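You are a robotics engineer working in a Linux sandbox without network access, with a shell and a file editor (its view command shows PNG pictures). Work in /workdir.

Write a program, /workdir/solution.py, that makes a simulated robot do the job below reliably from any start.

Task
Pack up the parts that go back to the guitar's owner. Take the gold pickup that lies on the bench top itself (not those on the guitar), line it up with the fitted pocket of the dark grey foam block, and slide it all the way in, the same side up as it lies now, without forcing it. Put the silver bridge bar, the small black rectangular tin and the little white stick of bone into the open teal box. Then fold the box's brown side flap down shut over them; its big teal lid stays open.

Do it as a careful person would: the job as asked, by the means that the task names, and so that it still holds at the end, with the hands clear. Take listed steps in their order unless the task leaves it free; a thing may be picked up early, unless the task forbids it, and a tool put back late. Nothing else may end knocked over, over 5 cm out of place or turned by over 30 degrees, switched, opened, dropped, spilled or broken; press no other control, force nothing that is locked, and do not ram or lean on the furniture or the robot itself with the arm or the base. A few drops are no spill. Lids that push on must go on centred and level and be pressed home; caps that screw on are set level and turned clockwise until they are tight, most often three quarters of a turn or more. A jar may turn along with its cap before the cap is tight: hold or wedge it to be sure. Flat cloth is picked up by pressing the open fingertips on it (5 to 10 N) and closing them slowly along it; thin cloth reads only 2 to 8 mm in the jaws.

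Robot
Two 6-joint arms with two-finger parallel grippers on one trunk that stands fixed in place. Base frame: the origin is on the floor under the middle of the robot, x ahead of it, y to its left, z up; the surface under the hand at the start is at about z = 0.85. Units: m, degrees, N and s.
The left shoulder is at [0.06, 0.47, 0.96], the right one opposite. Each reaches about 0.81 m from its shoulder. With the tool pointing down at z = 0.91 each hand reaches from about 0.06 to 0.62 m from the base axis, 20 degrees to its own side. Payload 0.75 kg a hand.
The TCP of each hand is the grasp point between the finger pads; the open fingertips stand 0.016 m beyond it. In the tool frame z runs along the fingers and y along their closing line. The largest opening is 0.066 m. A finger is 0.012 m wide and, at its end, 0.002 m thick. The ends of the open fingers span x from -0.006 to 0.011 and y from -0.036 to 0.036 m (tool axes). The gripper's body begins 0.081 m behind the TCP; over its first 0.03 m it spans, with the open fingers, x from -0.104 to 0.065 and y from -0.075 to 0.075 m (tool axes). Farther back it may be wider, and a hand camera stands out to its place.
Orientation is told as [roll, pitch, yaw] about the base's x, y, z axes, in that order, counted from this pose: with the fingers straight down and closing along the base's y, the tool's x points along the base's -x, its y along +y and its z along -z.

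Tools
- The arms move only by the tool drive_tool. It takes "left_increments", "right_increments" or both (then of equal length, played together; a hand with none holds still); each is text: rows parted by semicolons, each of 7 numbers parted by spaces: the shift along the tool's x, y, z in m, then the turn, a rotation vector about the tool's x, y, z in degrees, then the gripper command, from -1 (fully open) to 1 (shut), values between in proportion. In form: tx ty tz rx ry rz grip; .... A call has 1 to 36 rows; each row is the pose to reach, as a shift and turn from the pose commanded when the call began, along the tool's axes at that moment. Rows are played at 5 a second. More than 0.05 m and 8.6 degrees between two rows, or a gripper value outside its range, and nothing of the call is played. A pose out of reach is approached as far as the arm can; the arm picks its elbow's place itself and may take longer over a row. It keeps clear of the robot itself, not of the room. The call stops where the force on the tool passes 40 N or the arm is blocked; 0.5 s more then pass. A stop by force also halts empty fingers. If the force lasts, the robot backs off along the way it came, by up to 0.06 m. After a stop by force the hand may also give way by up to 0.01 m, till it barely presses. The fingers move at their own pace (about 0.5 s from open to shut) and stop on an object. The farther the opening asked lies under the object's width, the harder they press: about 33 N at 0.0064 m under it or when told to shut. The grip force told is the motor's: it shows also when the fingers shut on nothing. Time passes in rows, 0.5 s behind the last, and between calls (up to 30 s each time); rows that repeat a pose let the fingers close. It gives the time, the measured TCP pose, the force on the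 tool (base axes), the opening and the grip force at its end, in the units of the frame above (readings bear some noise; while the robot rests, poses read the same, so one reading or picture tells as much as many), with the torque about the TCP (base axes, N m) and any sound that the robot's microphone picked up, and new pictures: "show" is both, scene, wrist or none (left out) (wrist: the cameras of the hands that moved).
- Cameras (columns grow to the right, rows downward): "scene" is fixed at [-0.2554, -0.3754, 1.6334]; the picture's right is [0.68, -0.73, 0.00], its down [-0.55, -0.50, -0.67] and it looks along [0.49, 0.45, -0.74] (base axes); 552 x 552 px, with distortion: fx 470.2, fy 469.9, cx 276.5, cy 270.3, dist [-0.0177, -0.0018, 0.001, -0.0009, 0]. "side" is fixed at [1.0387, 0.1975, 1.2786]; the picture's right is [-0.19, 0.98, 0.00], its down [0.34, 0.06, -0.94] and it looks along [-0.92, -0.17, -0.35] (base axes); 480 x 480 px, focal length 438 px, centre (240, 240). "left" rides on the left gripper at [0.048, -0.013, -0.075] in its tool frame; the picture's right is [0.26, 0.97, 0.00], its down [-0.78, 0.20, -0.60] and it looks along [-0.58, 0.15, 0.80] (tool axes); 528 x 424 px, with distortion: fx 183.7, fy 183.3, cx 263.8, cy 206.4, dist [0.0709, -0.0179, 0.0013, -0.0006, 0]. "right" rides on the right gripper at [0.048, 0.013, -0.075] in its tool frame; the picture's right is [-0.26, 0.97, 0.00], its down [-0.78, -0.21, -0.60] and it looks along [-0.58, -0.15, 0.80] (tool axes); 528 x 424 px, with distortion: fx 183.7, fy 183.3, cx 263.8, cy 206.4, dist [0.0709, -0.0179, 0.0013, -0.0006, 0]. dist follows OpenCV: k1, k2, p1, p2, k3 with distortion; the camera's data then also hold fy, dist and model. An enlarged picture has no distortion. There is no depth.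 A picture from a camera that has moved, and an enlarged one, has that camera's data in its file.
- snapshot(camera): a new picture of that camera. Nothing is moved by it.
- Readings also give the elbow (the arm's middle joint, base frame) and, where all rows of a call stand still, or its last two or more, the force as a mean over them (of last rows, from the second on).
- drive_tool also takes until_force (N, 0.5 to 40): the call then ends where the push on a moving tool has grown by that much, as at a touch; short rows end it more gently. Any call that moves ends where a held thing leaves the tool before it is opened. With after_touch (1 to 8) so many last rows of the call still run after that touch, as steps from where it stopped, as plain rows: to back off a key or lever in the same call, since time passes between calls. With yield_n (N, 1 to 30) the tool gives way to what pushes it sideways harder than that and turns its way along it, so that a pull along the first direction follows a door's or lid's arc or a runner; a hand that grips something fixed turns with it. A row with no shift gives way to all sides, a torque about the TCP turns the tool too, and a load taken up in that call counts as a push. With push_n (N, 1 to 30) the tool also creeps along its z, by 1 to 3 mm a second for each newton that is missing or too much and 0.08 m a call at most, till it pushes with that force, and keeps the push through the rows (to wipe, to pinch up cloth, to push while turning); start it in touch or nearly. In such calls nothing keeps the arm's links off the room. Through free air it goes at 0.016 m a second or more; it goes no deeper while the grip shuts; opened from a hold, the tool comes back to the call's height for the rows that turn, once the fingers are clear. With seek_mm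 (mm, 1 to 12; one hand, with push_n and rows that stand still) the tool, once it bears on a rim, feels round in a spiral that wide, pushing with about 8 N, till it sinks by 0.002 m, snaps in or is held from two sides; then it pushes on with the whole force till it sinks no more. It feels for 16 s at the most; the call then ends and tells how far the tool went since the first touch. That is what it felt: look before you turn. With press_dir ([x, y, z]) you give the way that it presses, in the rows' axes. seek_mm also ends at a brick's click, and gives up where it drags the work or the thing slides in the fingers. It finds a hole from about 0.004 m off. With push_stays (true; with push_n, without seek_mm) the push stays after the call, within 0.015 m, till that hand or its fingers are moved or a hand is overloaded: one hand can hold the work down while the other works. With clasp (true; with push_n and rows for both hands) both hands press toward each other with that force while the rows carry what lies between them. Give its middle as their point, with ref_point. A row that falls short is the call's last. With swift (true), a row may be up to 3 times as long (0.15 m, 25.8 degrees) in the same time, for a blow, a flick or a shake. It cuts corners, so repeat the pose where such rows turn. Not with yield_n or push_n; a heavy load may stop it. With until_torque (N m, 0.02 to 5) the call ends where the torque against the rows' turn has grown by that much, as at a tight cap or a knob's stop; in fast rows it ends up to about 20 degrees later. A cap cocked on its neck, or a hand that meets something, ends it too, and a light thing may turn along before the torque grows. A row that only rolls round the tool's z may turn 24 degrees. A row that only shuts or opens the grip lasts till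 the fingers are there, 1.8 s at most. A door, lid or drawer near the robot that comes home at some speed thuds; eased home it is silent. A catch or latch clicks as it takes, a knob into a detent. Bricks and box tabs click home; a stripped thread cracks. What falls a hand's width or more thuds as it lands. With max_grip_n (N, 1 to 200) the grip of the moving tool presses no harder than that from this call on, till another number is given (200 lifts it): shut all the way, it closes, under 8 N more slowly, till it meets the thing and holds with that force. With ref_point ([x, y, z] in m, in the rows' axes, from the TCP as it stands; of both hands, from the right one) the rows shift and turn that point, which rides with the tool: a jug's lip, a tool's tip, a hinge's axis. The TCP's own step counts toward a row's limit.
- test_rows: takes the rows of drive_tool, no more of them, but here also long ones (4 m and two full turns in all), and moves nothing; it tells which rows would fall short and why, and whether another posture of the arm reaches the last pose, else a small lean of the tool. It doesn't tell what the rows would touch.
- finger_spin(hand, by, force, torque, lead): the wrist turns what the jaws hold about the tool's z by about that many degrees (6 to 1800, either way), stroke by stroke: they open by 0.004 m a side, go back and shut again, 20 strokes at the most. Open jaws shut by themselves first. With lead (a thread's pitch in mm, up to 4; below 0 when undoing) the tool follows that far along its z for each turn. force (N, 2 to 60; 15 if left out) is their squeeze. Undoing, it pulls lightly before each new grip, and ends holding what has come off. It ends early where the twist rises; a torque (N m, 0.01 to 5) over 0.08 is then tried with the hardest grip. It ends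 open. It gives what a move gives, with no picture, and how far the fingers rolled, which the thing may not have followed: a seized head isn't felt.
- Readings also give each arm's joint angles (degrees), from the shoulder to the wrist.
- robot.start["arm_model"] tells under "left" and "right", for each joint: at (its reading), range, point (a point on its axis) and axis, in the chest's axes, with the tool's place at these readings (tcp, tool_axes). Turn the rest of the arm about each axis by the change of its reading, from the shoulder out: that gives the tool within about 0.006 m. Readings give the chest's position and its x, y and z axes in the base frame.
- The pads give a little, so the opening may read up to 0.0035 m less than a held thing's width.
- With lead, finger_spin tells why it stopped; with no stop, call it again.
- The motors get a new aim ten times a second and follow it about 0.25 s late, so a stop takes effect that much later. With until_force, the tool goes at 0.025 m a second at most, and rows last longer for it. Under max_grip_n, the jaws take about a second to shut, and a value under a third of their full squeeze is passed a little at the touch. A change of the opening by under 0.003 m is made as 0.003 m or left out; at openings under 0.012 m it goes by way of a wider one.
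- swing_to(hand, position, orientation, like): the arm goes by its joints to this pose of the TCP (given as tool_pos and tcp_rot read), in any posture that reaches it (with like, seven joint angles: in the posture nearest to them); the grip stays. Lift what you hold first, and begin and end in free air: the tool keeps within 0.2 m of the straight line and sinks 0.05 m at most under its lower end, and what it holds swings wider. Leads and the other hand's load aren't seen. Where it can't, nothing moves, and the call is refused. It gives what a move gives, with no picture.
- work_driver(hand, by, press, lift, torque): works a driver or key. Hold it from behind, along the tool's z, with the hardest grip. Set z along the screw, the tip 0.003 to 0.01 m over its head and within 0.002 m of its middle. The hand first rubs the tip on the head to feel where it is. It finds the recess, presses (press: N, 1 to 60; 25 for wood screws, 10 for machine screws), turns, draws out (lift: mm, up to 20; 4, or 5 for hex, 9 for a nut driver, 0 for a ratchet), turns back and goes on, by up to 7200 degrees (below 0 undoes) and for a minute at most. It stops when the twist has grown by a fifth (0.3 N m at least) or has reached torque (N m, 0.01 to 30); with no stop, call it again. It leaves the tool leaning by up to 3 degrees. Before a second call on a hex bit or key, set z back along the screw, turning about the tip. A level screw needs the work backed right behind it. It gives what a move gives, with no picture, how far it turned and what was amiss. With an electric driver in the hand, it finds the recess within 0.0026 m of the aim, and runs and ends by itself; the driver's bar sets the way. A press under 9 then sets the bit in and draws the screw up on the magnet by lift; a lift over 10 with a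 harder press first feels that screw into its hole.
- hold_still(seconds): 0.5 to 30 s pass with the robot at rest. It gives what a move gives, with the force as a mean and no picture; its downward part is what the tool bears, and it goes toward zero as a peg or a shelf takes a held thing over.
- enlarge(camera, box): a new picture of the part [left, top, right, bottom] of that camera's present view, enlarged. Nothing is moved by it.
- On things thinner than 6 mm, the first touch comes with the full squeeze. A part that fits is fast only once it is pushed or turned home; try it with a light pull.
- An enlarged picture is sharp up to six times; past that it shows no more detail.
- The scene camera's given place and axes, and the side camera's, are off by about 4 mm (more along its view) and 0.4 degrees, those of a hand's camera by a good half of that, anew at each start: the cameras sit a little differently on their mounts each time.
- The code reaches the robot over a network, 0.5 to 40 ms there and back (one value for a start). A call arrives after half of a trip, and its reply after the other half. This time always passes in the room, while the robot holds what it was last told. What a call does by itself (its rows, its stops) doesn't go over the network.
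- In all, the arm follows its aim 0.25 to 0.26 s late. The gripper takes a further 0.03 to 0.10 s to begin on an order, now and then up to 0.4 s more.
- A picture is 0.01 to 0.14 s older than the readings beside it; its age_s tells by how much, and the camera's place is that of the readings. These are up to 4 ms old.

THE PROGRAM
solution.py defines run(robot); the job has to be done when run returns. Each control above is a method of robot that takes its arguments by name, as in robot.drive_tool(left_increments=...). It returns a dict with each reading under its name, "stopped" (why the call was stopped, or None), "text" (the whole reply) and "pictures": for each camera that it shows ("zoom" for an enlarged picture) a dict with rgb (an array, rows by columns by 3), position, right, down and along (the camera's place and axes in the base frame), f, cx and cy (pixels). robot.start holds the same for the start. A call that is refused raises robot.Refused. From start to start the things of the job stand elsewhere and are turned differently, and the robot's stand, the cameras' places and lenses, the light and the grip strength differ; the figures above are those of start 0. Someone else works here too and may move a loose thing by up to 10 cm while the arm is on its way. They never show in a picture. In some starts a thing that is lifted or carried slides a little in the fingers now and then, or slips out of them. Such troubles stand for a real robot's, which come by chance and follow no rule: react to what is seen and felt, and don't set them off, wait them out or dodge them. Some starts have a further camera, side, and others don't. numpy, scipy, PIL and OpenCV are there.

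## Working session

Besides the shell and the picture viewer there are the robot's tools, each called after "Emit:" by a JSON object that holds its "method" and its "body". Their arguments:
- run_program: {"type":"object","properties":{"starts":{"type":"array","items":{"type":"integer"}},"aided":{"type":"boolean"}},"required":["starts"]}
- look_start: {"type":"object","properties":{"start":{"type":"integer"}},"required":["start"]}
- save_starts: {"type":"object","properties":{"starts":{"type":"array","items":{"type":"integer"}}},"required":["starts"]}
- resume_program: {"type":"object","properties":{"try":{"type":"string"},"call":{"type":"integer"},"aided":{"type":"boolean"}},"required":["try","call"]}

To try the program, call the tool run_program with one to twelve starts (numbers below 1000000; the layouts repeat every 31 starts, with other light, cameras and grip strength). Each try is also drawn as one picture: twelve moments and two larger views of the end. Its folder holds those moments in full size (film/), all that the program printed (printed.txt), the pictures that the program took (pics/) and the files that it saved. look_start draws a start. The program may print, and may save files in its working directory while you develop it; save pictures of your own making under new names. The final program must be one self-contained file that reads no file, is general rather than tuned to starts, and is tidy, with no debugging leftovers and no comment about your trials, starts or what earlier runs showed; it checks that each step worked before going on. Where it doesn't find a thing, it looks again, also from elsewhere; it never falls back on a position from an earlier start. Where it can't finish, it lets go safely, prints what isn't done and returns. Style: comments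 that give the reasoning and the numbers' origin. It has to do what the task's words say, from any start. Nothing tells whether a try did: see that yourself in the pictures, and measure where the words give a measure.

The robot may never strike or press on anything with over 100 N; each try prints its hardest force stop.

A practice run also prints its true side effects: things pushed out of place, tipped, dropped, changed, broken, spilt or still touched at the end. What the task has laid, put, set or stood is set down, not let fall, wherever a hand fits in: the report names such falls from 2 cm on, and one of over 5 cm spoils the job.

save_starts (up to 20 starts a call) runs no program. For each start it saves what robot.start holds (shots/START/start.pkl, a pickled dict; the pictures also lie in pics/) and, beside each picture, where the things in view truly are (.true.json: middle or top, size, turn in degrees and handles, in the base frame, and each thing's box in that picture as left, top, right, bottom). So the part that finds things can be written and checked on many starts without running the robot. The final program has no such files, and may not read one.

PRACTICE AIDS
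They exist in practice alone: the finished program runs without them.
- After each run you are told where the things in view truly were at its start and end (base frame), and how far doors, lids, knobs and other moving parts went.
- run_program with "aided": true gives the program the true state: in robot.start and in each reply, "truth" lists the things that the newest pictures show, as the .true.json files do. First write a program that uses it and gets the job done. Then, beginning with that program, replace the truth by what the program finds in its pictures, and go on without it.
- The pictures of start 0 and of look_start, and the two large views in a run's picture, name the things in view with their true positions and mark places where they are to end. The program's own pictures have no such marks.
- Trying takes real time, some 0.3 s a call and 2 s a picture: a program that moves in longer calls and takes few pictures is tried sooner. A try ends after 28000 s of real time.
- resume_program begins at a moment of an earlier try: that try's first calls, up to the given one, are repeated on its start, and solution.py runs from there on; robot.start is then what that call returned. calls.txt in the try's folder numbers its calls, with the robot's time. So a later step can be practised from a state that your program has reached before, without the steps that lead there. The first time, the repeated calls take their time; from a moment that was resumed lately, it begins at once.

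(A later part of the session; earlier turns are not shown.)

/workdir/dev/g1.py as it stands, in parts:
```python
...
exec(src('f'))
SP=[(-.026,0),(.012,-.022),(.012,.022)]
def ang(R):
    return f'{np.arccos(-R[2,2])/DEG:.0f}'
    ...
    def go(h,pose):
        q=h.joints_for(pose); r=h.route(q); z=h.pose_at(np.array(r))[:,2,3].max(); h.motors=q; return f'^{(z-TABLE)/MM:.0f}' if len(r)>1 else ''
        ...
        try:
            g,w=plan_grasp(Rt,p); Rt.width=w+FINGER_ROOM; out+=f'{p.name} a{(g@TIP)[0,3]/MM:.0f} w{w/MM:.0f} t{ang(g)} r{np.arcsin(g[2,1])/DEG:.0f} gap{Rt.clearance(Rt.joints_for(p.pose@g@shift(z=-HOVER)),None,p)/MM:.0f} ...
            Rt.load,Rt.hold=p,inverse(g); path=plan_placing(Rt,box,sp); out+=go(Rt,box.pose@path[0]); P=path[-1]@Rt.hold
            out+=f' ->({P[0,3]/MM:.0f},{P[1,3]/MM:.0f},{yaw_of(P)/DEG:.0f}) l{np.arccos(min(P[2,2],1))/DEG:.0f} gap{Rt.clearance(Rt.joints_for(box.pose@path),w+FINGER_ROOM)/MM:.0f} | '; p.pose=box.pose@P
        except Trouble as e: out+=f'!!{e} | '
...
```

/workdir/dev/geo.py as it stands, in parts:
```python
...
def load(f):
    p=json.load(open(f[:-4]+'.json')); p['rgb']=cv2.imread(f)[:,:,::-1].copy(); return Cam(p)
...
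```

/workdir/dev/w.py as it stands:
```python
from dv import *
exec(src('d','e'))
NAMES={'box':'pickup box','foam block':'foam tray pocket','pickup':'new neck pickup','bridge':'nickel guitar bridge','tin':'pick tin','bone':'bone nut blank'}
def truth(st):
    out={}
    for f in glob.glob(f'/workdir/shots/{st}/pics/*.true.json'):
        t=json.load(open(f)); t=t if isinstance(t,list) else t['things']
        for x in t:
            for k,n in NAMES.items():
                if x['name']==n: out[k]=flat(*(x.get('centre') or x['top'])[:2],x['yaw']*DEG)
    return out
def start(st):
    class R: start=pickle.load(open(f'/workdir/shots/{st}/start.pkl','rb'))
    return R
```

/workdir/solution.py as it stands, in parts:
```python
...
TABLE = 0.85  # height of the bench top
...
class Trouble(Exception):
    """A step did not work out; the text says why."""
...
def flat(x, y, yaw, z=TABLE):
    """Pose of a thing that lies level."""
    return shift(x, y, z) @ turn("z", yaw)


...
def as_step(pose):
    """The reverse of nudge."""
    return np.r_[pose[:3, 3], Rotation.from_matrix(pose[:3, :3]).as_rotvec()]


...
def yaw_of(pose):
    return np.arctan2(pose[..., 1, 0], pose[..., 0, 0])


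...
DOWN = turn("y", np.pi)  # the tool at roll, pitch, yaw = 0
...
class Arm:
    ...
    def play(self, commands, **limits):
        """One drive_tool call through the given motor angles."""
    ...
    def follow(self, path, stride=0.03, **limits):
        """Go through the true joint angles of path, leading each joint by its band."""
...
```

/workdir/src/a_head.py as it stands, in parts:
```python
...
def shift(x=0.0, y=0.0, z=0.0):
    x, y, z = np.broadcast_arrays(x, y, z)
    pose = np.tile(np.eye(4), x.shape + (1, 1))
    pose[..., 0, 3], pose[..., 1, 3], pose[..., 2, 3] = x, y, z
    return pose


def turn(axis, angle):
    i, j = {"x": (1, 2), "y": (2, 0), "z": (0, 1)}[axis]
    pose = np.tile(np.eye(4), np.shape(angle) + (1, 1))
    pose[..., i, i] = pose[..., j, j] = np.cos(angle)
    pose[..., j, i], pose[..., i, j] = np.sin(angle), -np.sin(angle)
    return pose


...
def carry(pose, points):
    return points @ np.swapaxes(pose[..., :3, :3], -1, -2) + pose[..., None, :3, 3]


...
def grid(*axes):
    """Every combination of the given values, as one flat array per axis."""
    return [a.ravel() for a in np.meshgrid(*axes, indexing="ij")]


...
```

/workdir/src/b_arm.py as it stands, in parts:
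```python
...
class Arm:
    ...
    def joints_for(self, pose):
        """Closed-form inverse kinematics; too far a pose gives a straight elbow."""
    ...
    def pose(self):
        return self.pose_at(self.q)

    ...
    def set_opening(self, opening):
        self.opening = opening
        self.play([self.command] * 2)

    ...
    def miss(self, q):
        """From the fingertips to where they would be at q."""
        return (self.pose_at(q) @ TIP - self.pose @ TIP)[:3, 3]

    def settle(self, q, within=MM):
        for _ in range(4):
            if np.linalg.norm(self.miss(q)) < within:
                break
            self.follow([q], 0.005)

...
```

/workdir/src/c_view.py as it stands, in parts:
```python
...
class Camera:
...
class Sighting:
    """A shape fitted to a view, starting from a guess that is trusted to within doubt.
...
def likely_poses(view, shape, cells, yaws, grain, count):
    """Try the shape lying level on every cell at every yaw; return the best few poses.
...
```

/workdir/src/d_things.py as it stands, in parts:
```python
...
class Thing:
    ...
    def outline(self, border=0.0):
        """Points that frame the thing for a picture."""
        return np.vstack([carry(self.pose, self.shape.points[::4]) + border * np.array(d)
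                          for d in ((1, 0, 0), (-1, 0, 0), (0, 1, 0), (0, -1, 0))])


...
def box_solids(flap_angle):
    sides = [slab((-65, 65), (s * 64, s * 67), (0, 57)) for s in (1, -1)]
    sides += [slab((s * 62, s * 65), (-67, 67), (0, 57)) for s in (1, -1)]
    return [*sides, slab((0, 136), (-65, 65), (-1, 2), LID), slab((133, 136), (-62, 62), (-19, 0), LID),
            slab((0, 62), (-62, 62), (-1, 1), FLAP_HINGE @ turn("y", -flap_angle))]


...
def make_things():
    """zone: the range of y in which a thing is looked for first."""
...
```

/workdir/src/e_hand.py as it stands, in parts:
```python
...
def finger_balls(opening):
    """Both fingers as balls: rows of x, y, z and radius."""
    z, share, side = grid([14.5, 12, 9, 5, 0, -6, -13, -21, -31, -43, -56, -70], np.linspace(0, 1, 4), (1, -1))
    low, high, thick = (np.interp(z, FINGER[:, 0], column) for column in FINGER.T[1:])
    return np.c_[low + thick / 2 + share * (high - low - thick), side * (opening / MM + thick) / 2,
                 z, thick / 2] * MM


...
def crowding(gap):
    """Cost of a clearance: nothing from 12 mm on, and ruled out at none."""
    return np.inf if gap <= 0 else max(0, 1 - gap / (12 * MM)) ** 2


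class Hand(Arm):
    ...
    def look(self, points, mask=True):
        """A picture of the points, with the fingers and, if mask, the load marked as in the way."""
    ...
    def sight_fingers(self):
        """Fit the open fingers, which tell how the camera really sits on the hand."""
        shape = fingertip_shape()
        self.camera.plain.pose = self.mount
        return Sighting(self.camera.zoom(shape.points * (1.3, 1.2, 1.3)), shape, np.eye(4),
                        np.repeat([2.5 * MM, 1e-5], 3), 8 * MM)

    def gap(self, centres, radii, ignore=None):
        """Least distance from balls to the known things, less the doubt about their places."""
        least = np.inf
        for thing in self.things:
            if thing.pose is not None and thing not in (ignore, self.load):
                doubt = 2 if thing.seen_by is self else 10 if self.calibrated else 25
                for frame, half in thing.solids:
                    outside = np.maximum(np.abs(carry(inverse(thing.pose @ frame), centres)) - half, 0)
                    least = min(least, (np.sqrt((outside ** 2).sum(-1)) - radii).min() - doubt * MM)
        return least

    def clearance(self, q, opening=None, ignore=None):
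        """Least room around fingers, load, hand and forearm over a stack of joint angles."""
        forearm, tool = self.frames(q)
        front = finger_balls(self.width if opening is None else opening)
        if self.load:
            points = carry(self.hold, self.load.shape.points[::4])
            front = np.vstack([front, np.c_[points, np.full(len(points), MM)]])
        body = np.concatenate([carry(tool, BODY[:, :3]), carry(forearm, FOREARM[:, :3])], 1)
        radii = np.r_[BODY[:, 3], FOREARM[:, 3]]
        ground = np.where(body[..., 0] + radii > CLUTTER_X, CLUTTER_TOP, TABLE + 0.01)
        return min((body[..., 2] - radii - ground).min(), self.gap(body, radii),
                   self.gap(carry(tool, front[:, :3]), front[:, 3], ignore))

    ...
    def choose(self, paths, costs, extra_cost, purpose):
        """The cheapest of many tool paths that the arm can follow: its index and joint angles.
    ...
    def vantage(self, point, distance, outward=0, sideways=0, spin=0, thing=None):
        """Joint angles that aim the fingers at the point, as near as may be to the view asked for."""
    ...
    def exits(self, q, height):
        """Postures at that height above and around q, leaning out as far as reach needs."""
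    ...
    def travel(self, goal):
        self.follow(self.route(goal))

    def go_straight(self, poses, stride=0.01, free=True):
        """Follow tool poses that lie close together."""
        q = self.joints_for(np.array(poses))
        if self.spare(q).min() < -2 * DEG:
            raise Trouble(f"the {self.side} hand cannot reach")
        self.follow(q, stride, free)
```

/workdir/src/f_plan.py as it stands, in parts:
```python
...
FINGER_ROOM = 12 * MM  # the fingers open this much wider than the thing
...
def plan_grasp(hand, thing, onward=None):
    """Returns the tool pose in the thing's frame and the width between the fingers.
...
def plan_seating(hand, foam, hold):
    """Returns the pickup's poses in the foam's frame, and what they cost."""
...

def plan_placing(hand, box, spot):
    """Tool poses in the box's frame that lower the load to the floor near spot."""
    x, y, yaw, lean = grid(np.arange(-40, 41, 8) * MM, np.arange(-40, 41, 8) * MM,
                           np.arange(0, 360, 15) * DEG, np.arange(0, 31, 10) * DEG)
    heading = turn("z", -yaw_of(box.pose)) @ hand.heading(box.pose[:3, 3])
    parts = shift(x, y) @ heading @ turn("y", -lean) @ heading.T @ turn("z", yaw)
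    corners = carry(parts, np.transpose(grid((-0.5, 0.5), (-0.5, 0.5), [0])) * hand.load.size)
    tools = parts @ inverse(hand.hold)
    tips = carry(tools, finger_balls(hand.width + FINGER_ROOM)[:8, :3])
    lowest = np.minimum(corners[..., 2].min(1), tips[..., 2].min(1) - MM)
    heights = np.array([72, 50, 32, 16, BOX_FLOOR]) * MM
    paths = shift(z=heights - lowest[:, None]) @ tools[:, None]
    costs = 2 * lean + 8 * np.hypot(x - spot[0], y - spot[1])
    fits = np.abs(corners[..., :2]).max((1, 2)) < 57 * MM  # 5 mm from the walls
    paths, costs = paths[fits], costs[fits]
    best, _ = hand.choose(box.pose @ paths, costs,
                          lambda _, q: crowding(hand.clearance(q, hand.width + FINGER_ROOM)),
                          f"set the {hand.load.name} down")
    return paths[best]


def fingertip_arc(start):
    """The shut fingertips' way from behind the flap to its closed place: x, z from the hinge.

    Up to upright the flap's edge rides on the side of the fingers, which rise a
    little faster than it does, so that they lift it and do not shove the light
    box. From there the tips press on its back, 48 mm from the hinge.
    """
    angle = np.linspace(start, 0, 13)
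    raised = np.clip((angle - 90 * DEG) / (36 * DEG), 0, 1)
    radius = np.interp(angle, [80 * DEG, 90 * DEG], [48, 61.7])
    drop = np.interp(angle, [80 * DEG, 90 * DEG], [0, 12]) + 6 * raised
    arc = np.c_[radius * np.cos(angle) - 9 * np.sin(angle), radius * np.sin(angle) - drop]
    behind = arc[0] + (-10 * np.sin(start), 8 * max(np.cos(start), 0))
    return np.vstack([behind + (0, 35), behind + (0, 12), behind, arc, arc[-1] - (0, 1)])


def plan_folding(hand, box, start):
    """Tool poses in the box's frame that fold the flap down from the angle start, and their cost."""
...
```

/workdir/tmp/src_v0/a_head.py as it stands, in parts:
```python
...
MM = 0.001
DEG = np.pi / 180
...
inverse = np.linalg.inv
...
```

```bash
cd /workdir; python3 - <<'E'
s=open('src/f_plan.py').read()
a=s.index("def plan_placing"); b=s.index("def fingertip_arc")
s=s[:a]+'''def plan_placing(hand, box, slot):
    """Tool poses in the box's frame that lower the load to the floor, as near slot as may be.

    The fingers widen upward, so near a wall the hand has to lean away from it.
    """
    places, leans = np.arange(-44, 45, 8) * MM, np.arange(-24, 25, 8) * DEG
    x, y, yaw, lean_x, lean_y = grid(places, places, np.arange(0, 360, 30) * DEG, leans, leans)
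    parts = shift(x, y) @ turn("x", lean_x) @ turn("y", lean_y) @ turn("z", yaw)
    corners = carry(parts, np.transpose(grid((-0.5, 0.5), (-0.5, 0.5), [0])) * hand.load.size)
    tools = parts @ inverse(hand.hold)
    tips = carry(tools, finger_balls(hand.width + RELEASE)[:8, :3])
    drop = -np.minimum(corners[..., 2].min(1), tips[..., 2].min(1) - MM)  # of its middle, once let go
    costs = (8 * np.hypot(x - slot[0], y - slot[1]) + 5 * hand.load.size[0] * np.abs(np.sin(yaw - slot[2]))
             + 25 * drop + 0.3 * np.hypot(lean_x, lean_y))
    # The load stays 5 mm from the walls, and the fingers cross the rim well inside it.
    fits = ((np.abs(corners[..., :2]).max((1, 2)) < 57 * MM) & (drop < 12 * MM)
            & (np.abs((tools @ shift(z=-0.04))[:, :2, 3]).max(1) < 36 * MM))
    paths = shift(z=np.array([72, 50, 32, 16, BOX_FLOOR]) * MM + drop[fits, None]) @ tools[fits, None]
    best, _ = hand.choose(box.pose @ paths, costs[fits],
                          lambda _, q: crowding(hand.clearance(q, hand.width + RELEASE)),
                          f"set the {hand.load.name} down")
    return paths[best]


'''+s[b:]
s=s.replace('''HOVER =''','''RELEASE = 7 * MM  # and this much to let go of it
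HOVER =''')
open('src/f_plan.py','w').write(s)
s=open('src/e_hand.py').read()
a=s.index("        least = np.inf\n        for thing in self.things"); b=s.index("    def clearance")
s=s[:a]+'''        solids = [(thing.pose @ frame, half, 2 if thing.seen_by is self else 10 if self.calibrated else 25)
                  for thing in self.things if thing.pose is not None and thing not in (ignore, self.load)
                  for frame, half in thing.solids]
        if not solids:
            return np.inf
        frames, halves, doubts = (np.array(part) for part in zip(*solids))
        frames = inverse(frames)
        local = frames[:, :3, :3] @ centres.reshape(-1, 3).T + frames[:, :3, 3:]
        outside = np.maximum(np.abs(local) - halves[..., None], 0)
        distance = np.sqrt((outside * outside).sum(1)) - doubts[:, None] * MM
        return (distance.min(0).reshape(centres.shape[:-1]) - radii).min()

'''+s[b:]
open('src/e_hand.py','w').write(s)
s=open('dev/g1.py').read()
s=s.replace("SP=[(-.026,0),(.012,-.022),(.012,.022)]","SP=[(-.038,0,np.pi/2),(.008,-.022,0),(.008,.024,0)]").replace("path),w+FINGER_ROOM)","path),w+RELEASE)")
s=s.replace("out+=f'{p.name} a{(g@TIP)[0,3]/MM:.0f} w{w/MM:.0f} t{ang(g)} r{np.arcsin(g[2,1])/DEG:.0f} gap{Rt.clearance(Rt.joints_for(p.pose@g@shift(z=-HOVER)),None,p)/MM:.0f}'+go(Rt,p.pose@g@shift(z=-.075))","out+=f't{ang(g)}'; go(Rt,p.pose@g@shift(z=-.075))")
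open('dev/g1.py','w').write(s)
E
export OMP_NUM_THREADS=1 OPENBLAS_NUM_THREADS=1; (python3 dev/g1.py $(seq 0 15) > tmp/o1 2>&1 &  python3 dev/g1.py $(seq 16 30) > tmp/o2 2>&1; wait); cat tmp/o1 tmp/o2 | cut -d'|' -f2-
```

```text
 t0^110 ->(-28,-4,90) l16 gap13 | t0^140 ->(20,-12,0) l0 gap10 | t0^143 ->(20,36,2) l18 gap10 | l0.98 r0.00  6s
 t0^110 ->(-28,-4,90) l16 gap13 | t0 ->(20,-12,180) l0 gap10 | t0 ->(20,36,180) l16 gap9 | l0.25 r0.00  2s
 t0^110 ->(-20,-4,-90) l8 gap15 | t0^110 ->(28,-12,180) l0 gap9 | t0^110 ->(20,36,0) l16 gap8 | l2.46 r0.00  4s
 t0 ->(-20,-4,-90) l8 gap15 | t0^110 ->(28,-12,180) l0 gap9 | t0^112 ->(20,36,-178) l18 gap9 | l0.35 r0.59  3s
 t0 ->(36,-12,90) l16 gap7 | t0 ->(-12,20,-28) l24 gap7 | t0 ->(4,-20,149) l11 gap0 | l0.24 r0.17  29s
 t24^108 ->(-20,-4,90) l11 gap11 | t10^112 ->(20,-4,0) l0 gap7 | t0^112 ->(20,36,-2) l18 gap4 | l3.70 r0.00  22s
 t0^110 ->(-4,-4,-90) l0 gap10 | t0 ->(28,-12,180) l8 gap1 | t0^110 ->(28,36,-31) l18 gap4 | l0.51 r0.00  34s
 t0^110 ->(-20,-4,-90) l8 gap15 | t36^130 ->(20,-4,-90) l24 gap12 | t0^112 ->(36,44,23) l29 gap3 | l- r0.00  43s
 t0^110 ->(-20,-4,90) l8 gap15 | t0^110 ->(28,-12,-0) l0 gap9 | t24^108 ->(20,28,175) l22 gap7 | l0.00 r2.02  8s
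 t30^224 ->(12,-4,90) l24 gap15 | t12^140 ->(-28,-12,180) l0 gap9 | t0^143 ->(-28,36,-175) l22 gap7 | l0.20 r0.29  35s
 t0^110 ->(-20,-4,-90) l8 gap15 | t0^110 ->(28,-12,180) l0 gap9 | t0^140 ->(20,36,180) l16 gap8 | l- r0.00  5s
 t0^110 ->(-20,-4,90) l8 gap15 | t12^141 ->(20,-12,180) l16 gap8 | t0^142 ->(20,36,2) l18 gap6 | l- r0.00  17s
 t0^110 ->(-28,-4,-90) l16 gap13 | t24^196 ->(20,-12,180) l24 gap11 | t0^170 ->(12,44,180) l16 gap4 | l0.72 r0.38  33s
 t12^171 ->(-28,4,90) l18 gap13 | t0^140 ->(20,-12,0) l0 gap10 | t0^143 ->(20,36,-178) l18 gap10 | l0.74 r0.00  9s
 t0^110 ->(-20,-4,-90) l8 gap15 | t0^110 ->(20,-12,0) l0 gap7 | t0^110 ->(20,36,180) l16 gap8 | l0.25 r0.00  3s
 t26^106 ->(-28,-4,-90) l8 gap10 | t0^170 ->(28,-12,-0) l0 gap9 | t0^143 ->(12,36,2) l18 gap10 | l0.41 r0.00  8s
 t0 ->(-20,-4,90) l8 gap15 | t0^109 ->(28,-12,-0) l0 gap9 | t0^113 ->(20,36,-178) l18 gap9 | l0.35 r0.31  4s
 t0 ->(-28,-4,90) l18 gap13 | t0^113 ->(20,-12,-0) l8 gap11 | t0^113 ->(20,36,-178) l18 gap9 | l0.23 r1.46  2s
 t0^110 ->(-20,-4,-90) l8 gap15 | t0^110 ->(28,-12,-0) l0 gap9 | t0^112 ->(20,36,-178) l18 gap9 | l0.17 r0.84  4s
 t12^112 ->(-20,-4,-90) l11 gap11 | t0^170 ->(28,-12,-0) l0 gap9 | t0^200 ->(20,36,0) l16 gap8 | l0.06 r1.65  11s
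 t0^110 ->(-20,-4,90) l8 gap15 | t0^110 ->(28,-12,-0) l0 gap9 | t0^112 ->(20,36,2) l18 gap9 | l- r0.00  6s
 t12^112 ->(-28,-12,-90) l16 gap7 | t0^113 ->(20,-12,180) l8 gap11 | t0 ->(20,36,-178) l18 gap9 | l0.23 r1.46  2s
 t0^111 ->(-20,-4,90) l24 gap10 | t0^112 ->(20,-12,0) l8 gap5 | t0^112 ->(20,36,2) l18 gap5 | l0.00 r2.45  7s
 t24^138 ->(-12,-4,90) l16 gap9 | t0^111 ->(28,-20,0) l8 gap9 | t0^112 ->(28,36,-2) l18 gap9 | l1.86 r0.00  11s
 t0^110 ->(-20,-4,-90) l8 gap15 | t20^113 ->(28,-12,180) l16 gap9 | t0^110 ->(20,36,180) l16 gap6 | l2.53 r0.00  9s
 t0^113 ->(-20,-12,60) l11 gap9 | t0^111 ->(28,-20,0) l8 gap8 | t0 ->(28,36,180) l16 gap4 | l0.17 r0.00  30s
 t36^187 ->(-4,-4,90) l16 gap10 | t36^160 ->(36,-4,90) l16 gap6 | t0^142 ->(28,44,2) l18 gap1 | l0.63 r0.00  63s
 t24^106 ->(-28,4,90) l18 gap10 | t0^200 ->(20,-12,0) l0 gap10 | t0^140 ->(20,36,0) l16 gap9 | l0.17 r0.65  9s
 t0^110 ->(-20,-4,90) l8 gap15 | t24^106 ->(28,-12,180) l24 gap11 | t0^113 ->(20,36,-152) l18 gap6 | l0.23 r1.20  17s
 t0 ->(-20,-4,90) l8 gap15 | t16^113 ->(20,-4,180) l16 gap8 | t0^110 ->(28,44,-0) l16 gap4 | l0.00 r1.69  25s
 t0^110 ->(-20,-4,-90) l8 gap15 | t0^110 ->(28,-12,-0) l0 gap9 | t24^106 ->(-4,44,-0) l8 gap1 | l- r0.00  35s
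```

```bash
cd /workdir; cat > src/g_eyes.py <<'E'


# ----------------------------------------------------------------------------
# Finding the things
# ----------------------------------------------------------------------------

BENCH_X = (0.2, 0.56)  # from the bench's edge to the guitar
ENOUGH = 0.5  # share of a thing's edges that must be found


def level(pose, z=TABLE):
    return flat(*pose[:2, 3], yaw_of(pose), z)


def apart(thing, a, b):
    """How far the thing's corners lie from each other at the two poses."""
    corners = np.transpose(grid((-0.5, 0.5), (-0.5, 0.5), [0])) * thing.size
    return np.linalg.norm(carry(a, corners) - carry(b, corners), axis=1).max()


def doubts(hand):
    """How far a thing may seem off the bench and out of level, by who looks at it."""
    height, tilt = (5, 0.6) if hand is None else (1.5, 0.6) if hand.calibrated else (12, 4)
    return np.array([10 * MM, 10 * MM, height * MM, tilt * DEG, tilt * DEG, 8 * DEG])


def cells_in(x_range, y_range, grain, z=TABLE):
    return np.transpose(grid(np.arange(*x_range, grain), np.arange(*y_range, grain), [z]))


def search(view, thing, cells, hand):
    """The best fit of the thing anywhere on the cells, if it is a good one."""
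    fits = [Sighting(view, thing.shape, pose, doubts(hand), 1.5 * thing.grain)
            for pose in likely_poses(view, thing.shape, cells, thing.yaws, thing.grain, 5)]
    return max((fit for fit in fits if fit.support > ENOUGH), key=lambda fit: fit.support, default=None)


def spot(hand, thing):
    """Look for the thing about where it was, without moving. Returns the sighting, if any."""
    view = hand.look(thing.outline(0.015 if hand.calibrated else 0.04))
    fit = Sighting(view, thing.shape, thing.pose, doubts(hand), 1.5 * thing.grain)
    if fit.support < 0.7:
        x, y, z = thing.pose[:3, 3]
        other = search(view, thing, cells_in((x - 0.05, x + 0.05), (y - 0.05, y + 0.05), thing.grain, z), hand)
        fit = other if other and other.support > fit.support + 0.05 else fit
    if fit.support < ENOUGH:
        return None
    thing.pose = level(fit.pose, thing.pose[2, 3])
    thing.seen_by = hand if hand.calibrated else None
    return fit


def top_of(thing):
    return thing.pose[:3, 3] + (0, 0, thing.size[2])
E
cat > src/h_job.py <<'E'


# ----------------------------------------------------------------------------
# The job
# ----------------------------------------------------------------------------

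# Views for calibration: distance, and outward lean, sideways lean and spin in degrees.
CALIBRATION_VIEWS = [(0.2, 0, 0, 0), (0.12, -10, 22, 60), (0.1, 25, 0, -20), (0.12, -10, -22, -70),
                     (0.15, 10, 15, -40), (0.15, 10, -15, 40), (0.18, 0, 0, 90)]
# Where each part is to lie in the box: x, y and yaw. Apart, they leave room for the fingers.
SLOTS = {"bridge": (-0.045, 0, np.pi / 2), "tin": (0.008, -0.024, 0), "bone": (0.008, 0.024, 0)}


class Job:
    def __init__(self, robot):
        self.things = make_things()
        self.box, self.foam, self.pickup, *self.parts = self.things
        self.left, self.right = (Hand(robot, side, self.things) for side in ("left", "right"))
        self.cameras = [Camera(robot, name) for name in ("scene", "side") if name in robot.start["pictures"]]

    def rest_posture(self, hand):
        """Drawn in before its own shoulder, above the box's lid and out of the other's way."""
        return hand.joints_for(shift(0.25, 1.05 * hand.shoulder[1], TABLE + 0.25) @ DOWN)

    def park(self, hand):
        hand.opening = WIDE_OPEN
        hand.travel(self.rest_posture(hand))

    def wake(self, hand):
        """Rise clear of the lid, whose place is not known yet, and find the camera's true seat."""
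        hand.follow([next(hand.exits(hand.q, TABLE + 0.27))[1], self.rest_posture(hand)])
        fingers = hand.sight_fingers()
        hand.mount = inverse(fingers.pose) @ hand.mount

    def guesses(self, hand, thing):
        return []

    def locate(self, hand, thing, distance=0.12):
        """Get a fresh sighting of the thing by this hand, searching if it is not where it was."""
        fit = thing.pose is not None and spot(hand, thing)
        if fit:
            return fit
        for guess in self.guesses(hand, thing):
            thing.pose, thing.seen_by = guess, None
            hand.travel(hand.vantage(top_of(thing), distance, thing=thing))
            fit = spot(hand, thing)
            if fit:
                return fit
        thing.pose = None
        raise Trouble(f"the {thing.name} is not to be seen")

    def calibrate(self, hand, thing):
        """Look at one large thing from several sides until the looks agree on the arm's offsets."""
        looks = []
        for distance, *angles in CALIBRATION_VIEWS:
            if thing.pose is not None:
                hand.travel(hand.vantage(top_of(thing), distance + thing.size[2] / 2, *angles))
            fit = self.locate(hand, thing, 0.2)
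            looks.append((hand.motors, inverse(hand.pose) @ fit.pose, fit.covariance))
            thing.pose, worst = hand.calibrate(looks)
            if worst > 4:  # the thing was moved, or a look was wrong
                looks = looks[-1:]
                thing.pose, _ = hand.calibrate(looks)
            if len(looks) == 4:
                hand.calibrated, thing.seen_by = True, hand
                return
        raise Trouble(f"the {hand.side} hand's looks at the {thing.name} do not agree")

    def take(self, hand, thing, onward=None):
        self.locate(hand, thing)
        grasp, width = plan_grasp(hand, thing, onward)
        planned = thing.pose
        hand.set_opening(width + FINGER_ROOM)
        hand.travel(hand.joints_for(planned @ grasp @ shift(z=-HOVER[0])))
        for height in HOVER[2:4]:
            if not spot(hand, thing) or apart(thing, thing.pose, planned) > 12 * MM:
                raise Trouble(f"the {thing.name} is not where it was")
            hand.go_straight([thing.pose @ grasp @ shift(z=-height)])
        hand.settle(hand.joints_for(thing.pose @ grasp @ shift(z=-HOVER[3])))
        q = hand.joints_for(thing.pose @ grasp)
        hand.follow([q], 0.005, free=False)
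        if hand.miss(q)[2] < -4 * MM:
            raise Trouble(f"the fingers landed on something at the {thing.name}")
        hand.set_opening(0)
        if not max(width - 4.5 * MM, MM) < hand.width < width + 4 * MM:
            raise Trouble(f"the fingers missed the {thing.name}")
        hand.load, hand.hold = thing, inverse(grasp)
        hand.go_straight(thing.pose @ grasp @ shift(z=-HOVER[2::-1]))

    def sight_load(self, hand):
        """See how the pickup sits in the fingers: they fix its yaw and roll, but not the rest."""
        guess = hand.pose @ hand.hold
        view = hand.look(carry(guess, hand.load.shape.points * 1.3), mask=False)
        fit = Sighting(view, hand.load.shape, guess, [4 * MM, MM, 3 * MM, 2 * DEG, 6 * DEG, 2 * DEG], 5 * MM)
        hand.hold = inverse(hand.pose) @ fit.pose
        return fit

    def seat_pickup(self):
        hand, foam, pickup = self.left, self.foam, self.pickup

        def onward(hold):
            try:
                return plan_seating(hand, foam, hold)[1]
            except Trouble:
                return np.inf

        self.take(hand, pickup, onward)
        self.sight_load(hand)
        way, _ = plan_seating(hand, foam, hand.hold)
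        hand.travel(hand.joints_for(foam.pose @ way[0] @ inverse(hand.hold)))
        for _ in range(2):
            spot(hand, foam)
            self.sight_load(hand)
            q = hand.joints_for(foam.pose @ way[1] @ inverse(hand.hold))
            hand.follow([q], 0.006)
            hand.settle(q)
        path = foam.pose @ way[2:] @ inverse(hand.hold)
        hand.go_straight(path, 0.002, free=False)
        spot(hand, foam)
        self.sight_load(hand)
        hand.set_opening(PICKUP_BODY[1] * MM + FINGER_ROOM)
        hand.load, pickup.pose = None, level(foam.pose @ way[-1], TABLE + POCKET_FLOOR * MM)
        hand.go_straight([shift(z=0.05) @ hand.pose])
        spot(hand, pickup)

    def pack(self, part):
        hand, box = self.right, self.box
        self.take(hand, part)
        path = plan_placing(hand, box, SLOTS[part.name])
        hand.travel(hand.joints_for(box.pose @ path[0]))
        spot(hand, box)
        hand.settle(hand.joints_for(box.pose @ path[0]), 2 * MM)
        hand.go_straight(box.pose @ path[1:-1])
        hand.go_straight(box.pose @ path[-1:], 0.005, free=False)
        hand.set_opening(max(hand.width + RELEASE + 2 * MM, 13 * MM))
        part.pose = level(hand.pose @ hand.hold, TABLE + BOX_FLOOR * MM)
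        hand.load, part.shape = None, part.shape_in_box
        hand.go_straight(box.pose @ path[-2::-1])
        spot(hand, part)

    def fold_flap(self):
        box = self.box
        standing, box.solids = box.solids, box.solids[:-1]
        plans = []
        for hand in (self.right, self.left):
            box.seen_by = hand
            try:
                path, cost = plan_folding(hand, box, FLAP_OPEN)
                plans.append((cost + 0.3 * (hand is self.left), hand, path))
            except Trouble:
                pass
        box.solids, box.seen_by = standing, None
        _, hand, path = min(plans, key=lambda plan: plan[0])
        if hand is self.left:
            self.park(self.right)
        hand.travel(hand.vantage(top_of(box), 0.15))
        self.locate(hand, box)
        hand.set_opening(0)
        hand.travel(hand.joints_for(box.pose @ path[0]))
        hand.go_straight(box.pose @ path[1:3])
        hand.go_straight(box.pose @ path[3:], 0.006, free=False)
        hand.play([hand.command] * 4)
        hand.go_straight([shift(z=0.04) @ hand.pose])
        box.solids = box_solids(0)
        return hand
E
cat > dev/hook.py <<'E'


# ---- dev hooks
import pickle, traceback, time
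np.set_printoptions(suppress=True, linewidth=200, precision=1)
NAMES={'box':'pickup box','foam block':'foam tray pocket','pickup':'new neck pickup','bridge':'nickel guitar bridge','tin':'pick tin','bone':'bone nut blank'}
LOG=[]; TRUTH={}; RAW={}; STATE={'tag':'','t':0}
def note_truth(r):
    for x in r.get('truth') or []:
        if x['name'] in('box flap','box lid','pick tin lid'):
            if abs(RAW.get(x['name'],x['now'])-x['now'])>1: print('   truth',x['name'],x['now'])
            RAW[x['name']]=x['now']
        if x['name']=='new neck pickup': RAW['pu']=(x['foot_top_z'],x['tilt'])
        for k,n in NAMES.items():
            if x['name']==n:
                T=flat(*(x.get('centre') or x['top'])[:2],x['yaw']*DEG)
                if k in TRUTH and np.linalg.norm((T-TRUTH[k])[:2,3])>.0025: print('   truth moved',k,(T-TRUTH[k])[:2,3]/MM,'yaw',round((yaw_of(T)-yaw_of(TRUTH[k]))/DEG),x.get('foot_top_z'),x.get('tilt'))
                TRUTH[k]=T
class Tap:
    def __init__(s,robot): s.r=robot; s.start=robot.start; note_truth(robot.start)
    def enlarge(s,**k):
        r=s.r.enlarge(**k); note_truth(r); STATE['pic']=r['pictures']['zoom']; STATE['n']=STATE.get('n',0)+1; return r
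    def drive_tool(s,**k):
        r=s.r.drive_tool(**k); STATE['t']=r['time']; STATE['last']=r
        if r['stopped']: print('   STOPPED',r['stopped'])
        return r
    def __getattr__(s,n): return getattr(s.r,n)
_zoom=Camera.zoom
def zoom(self,points):
    v=_zoom(self,points); p=STATE['pic']
    v.rec=dict(tag=STATE['tag'],cam=self.name,jpg=cv2.imencode('.png',p['rgb'])[1],f=p['f'],cx=p['cx'],cy=p['cy'],pose=v.pose.copy(),truth=dict(TRUTH),fits=[],free=None,t=STATE['t']); LOG.append(v); return v
Camera.zoom=zoom
def dump():
    for v in LOG: v.rec['free']=np.packbits(v.free)
    pickle.dump([v.rec for v in LOG],open('log.pkl','wb'))
def err(name,pose):
    if name not in TRUTH: return ''
    d=as_step(inverse(TRUTH[name])@pose); y=d[5]/DEG
    if name not in('box','foam block'): y=(yaw_of(pose)-yaw_of(TRUTH[name]))/DEG; y=(y+90)%180-90
    return f'err {(pose-TRUTH[name])[:3,3]/MM} yaw {y:.1f}'
_spot=spot
def spot(hand,thing):
    STATE['tag']='spot '+thing.name; g=thing.pose; f=_spot(hand,thing); r=LOG[-1].rec; r.update(guess=g,calibrated=hand.calibrated,load=hand.load and hand.load.name)
    if f: r['fits'].append((thing.name,f.pose,f.support))
    print(f'  [{len(LOG)-1}] t{STATE["t"]:.0f} {hand.side[0]} spot {thing.name}',f'{f.support:.2f} d{(f.pose-g)[:3,3]/MM} {err(thing.name,f.pose)}' if f else 'NONE'); return f
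def wrap(cls,name,after):
    f=getattr(cls,name)
    def g(self,*a,**k):
        STATE['tag']=name; r=f(self,*a,**k); after(self,r,*a,**k); return r
    setattr(cls,name,g)
wrap(Hand,'sight_fingers',lambda s,r:print('  fingers',s.side,r.pose[:3,3]/MM,round(r.support,2)))
wrap(Arm,'calibrate',lambda s,r,looks:print('  calib',len(looks),s.offset/DEG,'worst %.1f'%r[1]))
def after_load(s,r,hand):
    LOG[-1].rec['fits'].append(('pickup',r.pose,r.support)); rel=inverse(s.foam.pose)@r.pose
    e=Rotation.from_matrix(rel[:3,:3]).as_euler('xyz',degrees=True); h=inverse(TIP@DOWN)@hand.hold
    print(f'  [{len(LOG)-1}] load {r.support:.2f} hold',h[:3,3]/MM,Rotation.from_matrix(h[:3,:3]).as_euler('xyz',degrees=True),'in foam',rel[:3,3]/MM,e,RAW.get('pu'))
wrap(Job,'sight_load',after_load)
wrap(Arm,'set_opening',lambda s,r,o:print(f'  grip {o/MM:.0f} -> {s.width/MM:.1f}'))
def after_follow(s,r,path,stride=0,free=True):
    if not free: print('  contact move miss',s.miss(path[-1])/MM,'F',STATE['last'][s.side+'_contact_force'])
wrap(Arm,'follow',after_follow)
E
cat > dev/r1.py <<'E'
def guesses(self,hand,thing):
    if thing.name in TRUTH: yield shift(.003,-.002)@TRUTH[thing.name]
Job.guesses=guesses
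def collect(job):
    for cam in job.cameras:
        for zone in ((-.5,-.02),(-.25,.15),(0,.55)):
            STATE['tag']='tile'; cam.zoom(np.transpose(grid((.19,.56),zone,(TABLE,TABLE+(.18 if zone[0]==-.25 else .02)))))
def survey(hand,y):
    for x in (.3,.45):
        hand.travel(hand.vantage(np.array([x,y,TABLE]),.25)); STATE['tag']='survey'; hand.look(np.transpose(grid((x-.12,x+.12),(y-.22,y+.22),[TABLE])))
def run(robot):
    job=Job(Tap(robot)); L,R=job.left,job.right
    def step(f,*a):
        print(f.__name__,[getattr(x,'name','') for x in a],'t',STATE['t'])
        try: return f(*a)
        except Trouble as e: print('TROUBLE',e)
    try:
        job.wake(L); job.wake(R); collect(job)
        for t in job.things: t.pose=next(job.guesses(L,t),None)
        step(job.calibrate,L,job.foam); survey(L,.33); step(job.locate,L,job.box)
        step(job.seat_pickup); job.park(L); print(RAW)
        step(job.calibrate,R,job.box); survey(R,-.28)
        for p in job.parts: step(job.locate,R,p)
        for p in job.parts: step(job.pack,p)
        h=step(job.fold_flap); h.opening=WIDE_OPEN; h.travel(h.vantage(top_of(job.box),.12)); spot(h,job.box); job.park(h); collect(job); print(RAW)
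    except Exception: traceback.print_exc(file=__import__('sys').stdout)
    finally: dump(); print('.\n'*40)
E
cat > dev/mk.sh <<'E'
#!/bin/sh
cd /workdir; cat src/*.py "$@" > solution.py; python3 -c "import ast;ast.parse(open('solution.py').read())"
E
chmod +x dev/mk.sh; dev/mk.sh dev/hook.py dev/r1.py
```

```text
(no output)
```

Emit:
{"method": "run_program", "body": {"starts": [2,8], "aided": true}}

```text
start 2: the program ran to its end; ended at 204 s after 145 calls; force stops 0; side effects: none; picture: runs/009_start2/film.png
truly, at the start (base frame, m): new neck pickup middle [0.313, 0.28, 0.865], turned -53.0 degrees; foam tray pocket top [0.348, 0.118, 0.854], turned -127.0 degrees; nickel guitar bridge middle [0.334, -0.249, 0.857], turned -88.0 degrees; pickup box top [0.341, -0.05, 0.853], turned 90.0 degrees; pick tin middle [0.489, -0.204, 0.854], turned -25.0 degrees; bone nut blank middle [0.345, -0.325, 0.854], turned 21.0 degrees; box flap middle [0.342, -0.133, 0.932], turned to 126.0 degrees (shut 0.0, open 170.0); box lid middle [0.239, -0.051, 0.974], turned to 118.2 degrees (shut 0.0, open 175.0); pickup box middle [0.341, -0.05, 0.878], turned 90.0 degrees; foam tray middle [0.351, 0.117, 0.862], turned -127.0 degrees; gold control knob middle [0.552, -0.065, 0.857], turned -90.0 degrees; gold control knob middle [0.548, 0.172, 0.857], turned -90.0 degrees; pick tin lid middle [0.489, -0.205, 0.86], turned to -0.0 degrees (shut 0.0, open 120.0); gold control knob middle [0.57, 0.21, 0.857], turned -90.0 degrees; guitar pick middle [0.546, -0.25, 0.851], turned -80.0 degrees; guitar pick middle [0.546, -0.321, 0.851], turned 40.0 degrees
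truly, at the end (base frame, m): new neck pickup middle [0.348, 0.118, 0.869], turned -128.0 degrees; foam tray pocket top [0.348, 0.118, 0.854], turned -128.0 degrees; nickel guitar bridge middle [0.345, -0.076, 0.86], turned 1.0 degrees; pickup box top [0.341, -0.047, 0.853], turned 91.0 degrees; pick tin middle [0.499, -0.115, 0.854], turned -26.0 degrees; bone nut blank middle [0.312, -0.034, 0.857], turned 91.0 degrees; box flap middle [0.342, -0.081, 0.907], turned to -0.0 degrees (shut 0.0, open 170.0); felt oil dauber middle [0.56, 0.43, 0.877], turned -55.0 degrees; soldering block middle [0.57, -0.485, 0.859], turned -90.0 degrees; guitar pick middle [0.546, -0.321, 0.851], turned 40.0 degrees
truly, parts that move: box flap turns from 0 (shut) to 170 (open) degrees: 126 at the start, -0 to 126.1 on the way, -0 at the end; box lid turns from 0 (shut) to 175 (open) degrees: 118.2 at the start, 118.2 to 118.4 on the way, 118.4 at the end; pick tin lid turns from 0 (shut) to 120 (open) degrees: -0 at the start, -0 to -0 on the way, -0 at the end; neck tone pot shaft turns from 0 (shut) to 300 (open) degrees: 95 at the start, 95 to 95 on the way, 95 at the end
37] t107 r spot bridge 0.58 d[-4.   3.4  0.2] err [-1.   1.4  0.2] yaw -0.1
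locate ['', 'tin'] t 106.6
  [38] t107 r spot tin 0.75 d[-2.4  1.5 -2.9] err [ 0.6 -0.5 -2.9] yaw -0.1
locate ['', 'bone'] t 106.6
  [39] t107 r spot bone 0.75 d[-2.2  3.2  0.3] err [0.8 1.2 0.3] yaw -0.7
pack ['bridge'] t 106.6
  [40] t107 r spot bridge 0.58 d[-0.4  0.1 -0.3] err [-1.4  1.5 -0.3] yaw -0.1
  grip 24 -> 23.8
  [41] t114 r spot bridge 0.74 d[-1.2 -1.6 -2.4] err [-2.6 -0.1 -2.4] yaw 0.3
  [42] t116 r spot bridge 0.72 d[-0.9 -1.1 -3.4] err [-3.5 -1.2 -3.4] yaw 0.1
  contact move miss [0.4 0.7 0.1] F [0.6, -0.9, 5.3]
  grip 0 -> 11.2
   truth moved bridge [ 12. 176.] yaw 88 [0.908, 0.927] 18
  [43] t130 r spot box NONE
  contact move miss [ 0.5  0.2 -5.9] F [0.9, 2.7, 11.0]
  grip 20 -> 20.1
   truth moved bridge [-1. -7.] yaw 0 [0.853, 0.867] 0
  [44] t139 r spot bridge 0.87 d[ 0.6 -1.7 -5.4] err [-1.5  1.  -2.4] yaw -0.4
pack ['tin'] t 139.3
  [45] t139 r spot tin NONE
  [46] t143 r spot tin 0.75 d[-3.5  2.1 -1. ] err [-0.5  0.1 -1. ] yaw -0.2
  grip 42 -> 42.2
  [47] t147 r spot tin 0.85 d[-1.5  0.3  0.6] err [-2.1  0.4  0.6] yaw -0.6
   truth moved tin [10. 89.] yaw -1 [0.85, 0.859] 0
  [48] t149 r spot tin NONE
TROUBLE the tin is not where it was
pack ['bone'] t 149.4
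  [49] t149 r spot bone NONE
  [50] t153 r spot bone 0.79 d[-4.2  1.2  1. ] err [-1.2 -0.8  1. ] yaw -0.5
  grip 17 -> 17.2
  [51] t155 r spot bone 0.85 d[-2.3 -0.3  0.6] err [-3.5 -1.1  0.6] yaw -0.6
  [52] t158 r spot bone 0.60 d[-0.7  0.1 -1. ] err [-4.2 -1.  -1. ] yaw -0.6
  contact move miss [0.5 1.2 0.6] F [2.5, 1.0, 6.9]
  grip 0 -> 4.3
   truth moved bone [-30. 287.] yaw 69 [0.908, 0.919] 17
  [53] t170 r spot box NONE
  contact move miss [-0.1 -1.1 -4.3] F [-9.7, -14.5, 5.3]
  grip 13 -> 13.2
   truth moved bone [-3.  1.] yaw 1 [0.853, 0.861] 0
  [54] t179 r spot bone 0.70 d[-0.5  0.5  0.4] err [-0.7  1.3  3.4] yaw -1.0
fold_flap [] t 178.9
  [55] t182 r spot box 0.75 d[-0.8 -0.7  1.5] err [-1.8  1.   1.5] yaw -0.3
  grip 0 -> 0.0
  contact move miss [ 0.4  1.  -2.4] F [-1.3, -4.2, 7.3]
   truth moved bridge [0. 4.] yaw 1 [0.853, 0.867] 0
   truth moved box [0. 3.] yaw 1 None None
   truth moved bone [0. 3.] yaw 0 [0.853, 0.861] 0
   truth box flap -0.0
  [56] t198 r spot box 0.56 d[-1.1  2.4  1.9] err [-2.9  0.3  1.9] yaw -0.5
{'pu': ([0.854, 0.884], 0), 'box flap': -0.0, 'box lid': 118.4, 'pick tin lid': -0.0}
.
.
.
.
.
.
.
.
.
.
.
.
.
.
.
.
.
.
.
.
.
.
.
.
.
.
.
.
.
.
.
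.
.
.
.
.
.
.
.
.

start 8: the program ran to its end; ended at 179 s after 118 calls; force stops 0; side effects: none; picture: runs/009_start8/film.png
truly, at the start (base frame, m): new neck pickup middle [0.287, 0.367, 0.865], turned 84.0 degrees; foam tray pocket top [0.326, 0.236, 0.854], turned -9.0 degrees; nickel guitar bridge middle [0.423, -0.272, 0.857], turned -86.0 degrees; pick tin middle [0.498, -0.36, 0.854], turned -86.0 degrees; bone nut blank middle [0.467, -0.193, 0.854], turned 35.0 degrees; box flap middle [0.412, 0.061, 0.932], turned to 126.0 degrees (shut 0.0, open 170.0); box lid middle [0.459, -0.063, 0.974], turned to 118.2 degrees (shut 0.0, open 175.0); pickup box middle [0.371, -0.01, 0.878], turned -121.0 degrees; foam tray middle [0.326, 0.24, 0.862], turned -9.0 degrees; gold control knob middle [0.552, -0.065, 0.857], turned -90.0 degrees; gold control knob middle [0.548, 0.172, 0.857], turned -90.0 degrees; gold control knob middle [0.57, 0.21, 0.857], turned -90.0 degrees; guitar pick middle [0.546, -0.25, 0.851], turned -80.0 degrees; pick tin lid middle [0.497, -0.36, 0.86], turned to -0.0 degrees (shut 0.0, open 120.0); guitar pick middle [0.546, -0.321, 0.851], turned 40.0 degrees; gold control knob middle [0.585, 0.28, 0.857], turned -90.0 degrees
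truly, at the end (base frame, m): new neck pickup middle [0.287, 0.367, 0.865], turned 84.0 degrees; foam tray pocket top [0.326, 0.236, 0.854], turned -9.0 degrees; nickel guitar bridge middle [0.38, 0.012, 0.86], turned -31.0 degrees; pick tin middle [0.486, -0.273, 0.854], turned -85.0 degrees; bone nut blank middle [0.373, -0.026, 0.857], turned 57.0 degrees; box flap middle [0.386, 0.016, 0.911], turned to 6.6 degrees (shut 0.0, open 170.0); foam tray middle [0.326, 0.24, 0.862], turned -9.0 degrees; felt oil dauber middle [0.56, 0.43, 0.877], turned -55.0 degrees; felt polishing block middle [0.575, 0.515, 0.864], turned -114.0 degrees; soldering block middle [0.57, -0.485, 0.859], turned -90.0 degrees; pick tin lid middle [0.485, -0.273, 0.86], turned to -0.0 degrees (shut 0.0, open 120.0); oil pad tin middle [0.58, 0.61, 0.856], turned -90.0 degrees; guitar pick middle [0.546, -0.321, 0.851], turned 40.0 degrees
truly, parts that move: box flap turns from 0 (shut) to 170 (open) degrees: 126 at the start, 6.6 to 126 on the way, 6.6 at the end; box lid turns from 0 (shut) to 175 (open) degrees: 118.2 at the start, 118.2 to 118.3 on the way, 118.3 at the end; pick tin lid turns from 0 (shut) to 120 (open) degrees: -0 at the start, -0 to -0 on the way, -0 at the end; neck tone pot shaft turns from 0 (shut) to 300 (open) degrees: 95 at the start, 95 to 95 on the way, 95 at the end; meter key slides from 0 (shut) to 2 (open) mm: -0 at the start, -0 to -0 on the way, -0 at the end
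0.73 d[-0.4 -0.6  1.7] err [ 4.  -6.   1.7] yaw -2.1
  calib 3 [ 0.  -0.5  0.2 -1.6 -0.6  0.4  0.2  1.4] worst 2.1
  [21] t58 r spot box NONE
  [22] t62 r spot box 0.65 d[ 1.9 -4.3  1.4] err [ 4.9 -6.3  1.4] yaw -1.9
  calib 4 [-0.  -0.5  0.2 -1.6 -0.7  0.2  0.2  1.2] worst 3.0
locate ['', 'bridge'] t 68.0
  [25] t68 r spot bridge 0.90 d[-0.9 -3.  -3. ] err [ 2.1 -5.  -3. ] yaw -1.9
locate ['', 'tin'] t 68.0
  [26] t68 r spot tin 0.78 d[-4.5 -6.   0.4] err [-1.5 -8.   0.4] yaw -2.3
locate ['', 'bone'] t 68.0
  [27] t68 r spot bone 0.83 d[ 2.6 -3.2  0.5] err [ 5.6 -5.2  0.5] yaw -2.4
pack ['bridge'] t 68.0
  [28] t68 r spot bridge 0.89 d[-0.  -0.  -3.1] err [ 2.1 -5.  -3.1] yaw -1.9
  grip 24 -> 23.8
  [29] t72 r spot bridge 0.76 d[ 1.4 -0.  -2.8] err [ 3.6 -5.1 -2.8] yaw -2.3
  [30] t74 r spot bridge 0.66 d[ 0.1  0.4 -0.5] err [ 3.7 -4.6 -0.5] yaw -2.0
  contact move miss [ 0.  -1.  -1.1] F [3.6, 2.1, 10.9]
  grip 0 -> 10.9
   truth moved bridge [-42. 285.] yaw 55 [0.924, 0.942] 16
  [31] t86 r spot box NONE
  contact move miss [-0.1 -0.4 -0.6] F [4.6, 5.9, 7.7]
  grip 20 -> 19.5
   truth moved box [-2. -4.] yaw 0 None None
  [32] t95 r spot bridge NONE
pack ['tin'] t 95.1
  [33] t95 r spot tin NONE
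  [34] t103 r spot tin 0.81 d[-1.1 -3.9 -1.3] err [ 1.9 -5.9 -1.3] yaw -2.5
  grip 42 -> 41.9
  [35] t108 r spot tin 0.65 d[-0.3 -0.1  2.1] err [ 1.7 -6.   2.1] yaw -4.1
   truth moved tin [-12.  87.] yaw 1 [0.85, 0.859] 0
  [36] t110 r spot tin NONE
TROUBLE the tin is not where it was
pack ['bone'] t 110.5
  [37] t110 r spot bone 0.71 d[-2.3  3.6 -0.3] err [ 3.3 -1.6 -0.3] yaw -1.6
  grip 17 -> 16.8
  [38] t115 r spot bone 0.66 d[-0.7 -5.   2.2] err [ 2.6 -6.6  2.2] yaw -2.5
  [39] t117 r spot bone 0.75 d[1.9 1.2 2.4] err [ 4.5 -5.4  2.4] yaw -2.6
  contact move miss [ 0.3 -0.6 -1.9] F [-9.7, -6.2, 5.0]
  grip 0 -> 4.0
   truth moved bone [-92. 167.] yaw 22 [0.925, 0.939] 12
  [40] t129 r spot box NONE
  contact move miss [-0.2 -0.2 -0.4] F [2.8, 3.1, 6.1]
  grip 13 -> 12.9
  [41] t138 r spot bone 0.96 d[-0.9  0.9  0.8] err [ 5.8 -5.3  3.8] yaw -2.4
fold_flap [] t 138.1
  [42] t151 l spot box NONE
  [43] t153 l spot box 0.56 d[-18.2  -3.8  -0.4] err [-15.2  -5.8  -0.4] yaw -0.4
  grip 0 -> 0.0
  contact move miss [-1.6  0.1 -6.8] F [2.8, -4.6, 5.8]
   truth box flap 6.6
  [44] t172 l spot box NONE
{'pu': ([0.85, 0.879], 0), 'box flap': 6.6, 'box lid': 118.3, 'pick tin lid': -0.0}
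.
.
.
.
.
.
.
.
.
.
.
.
.
.
.
.
.
.
.
.
.
.
.
.
.
.
.
.
.
.
.
.
.
.
.
.
.
.
.
.
```

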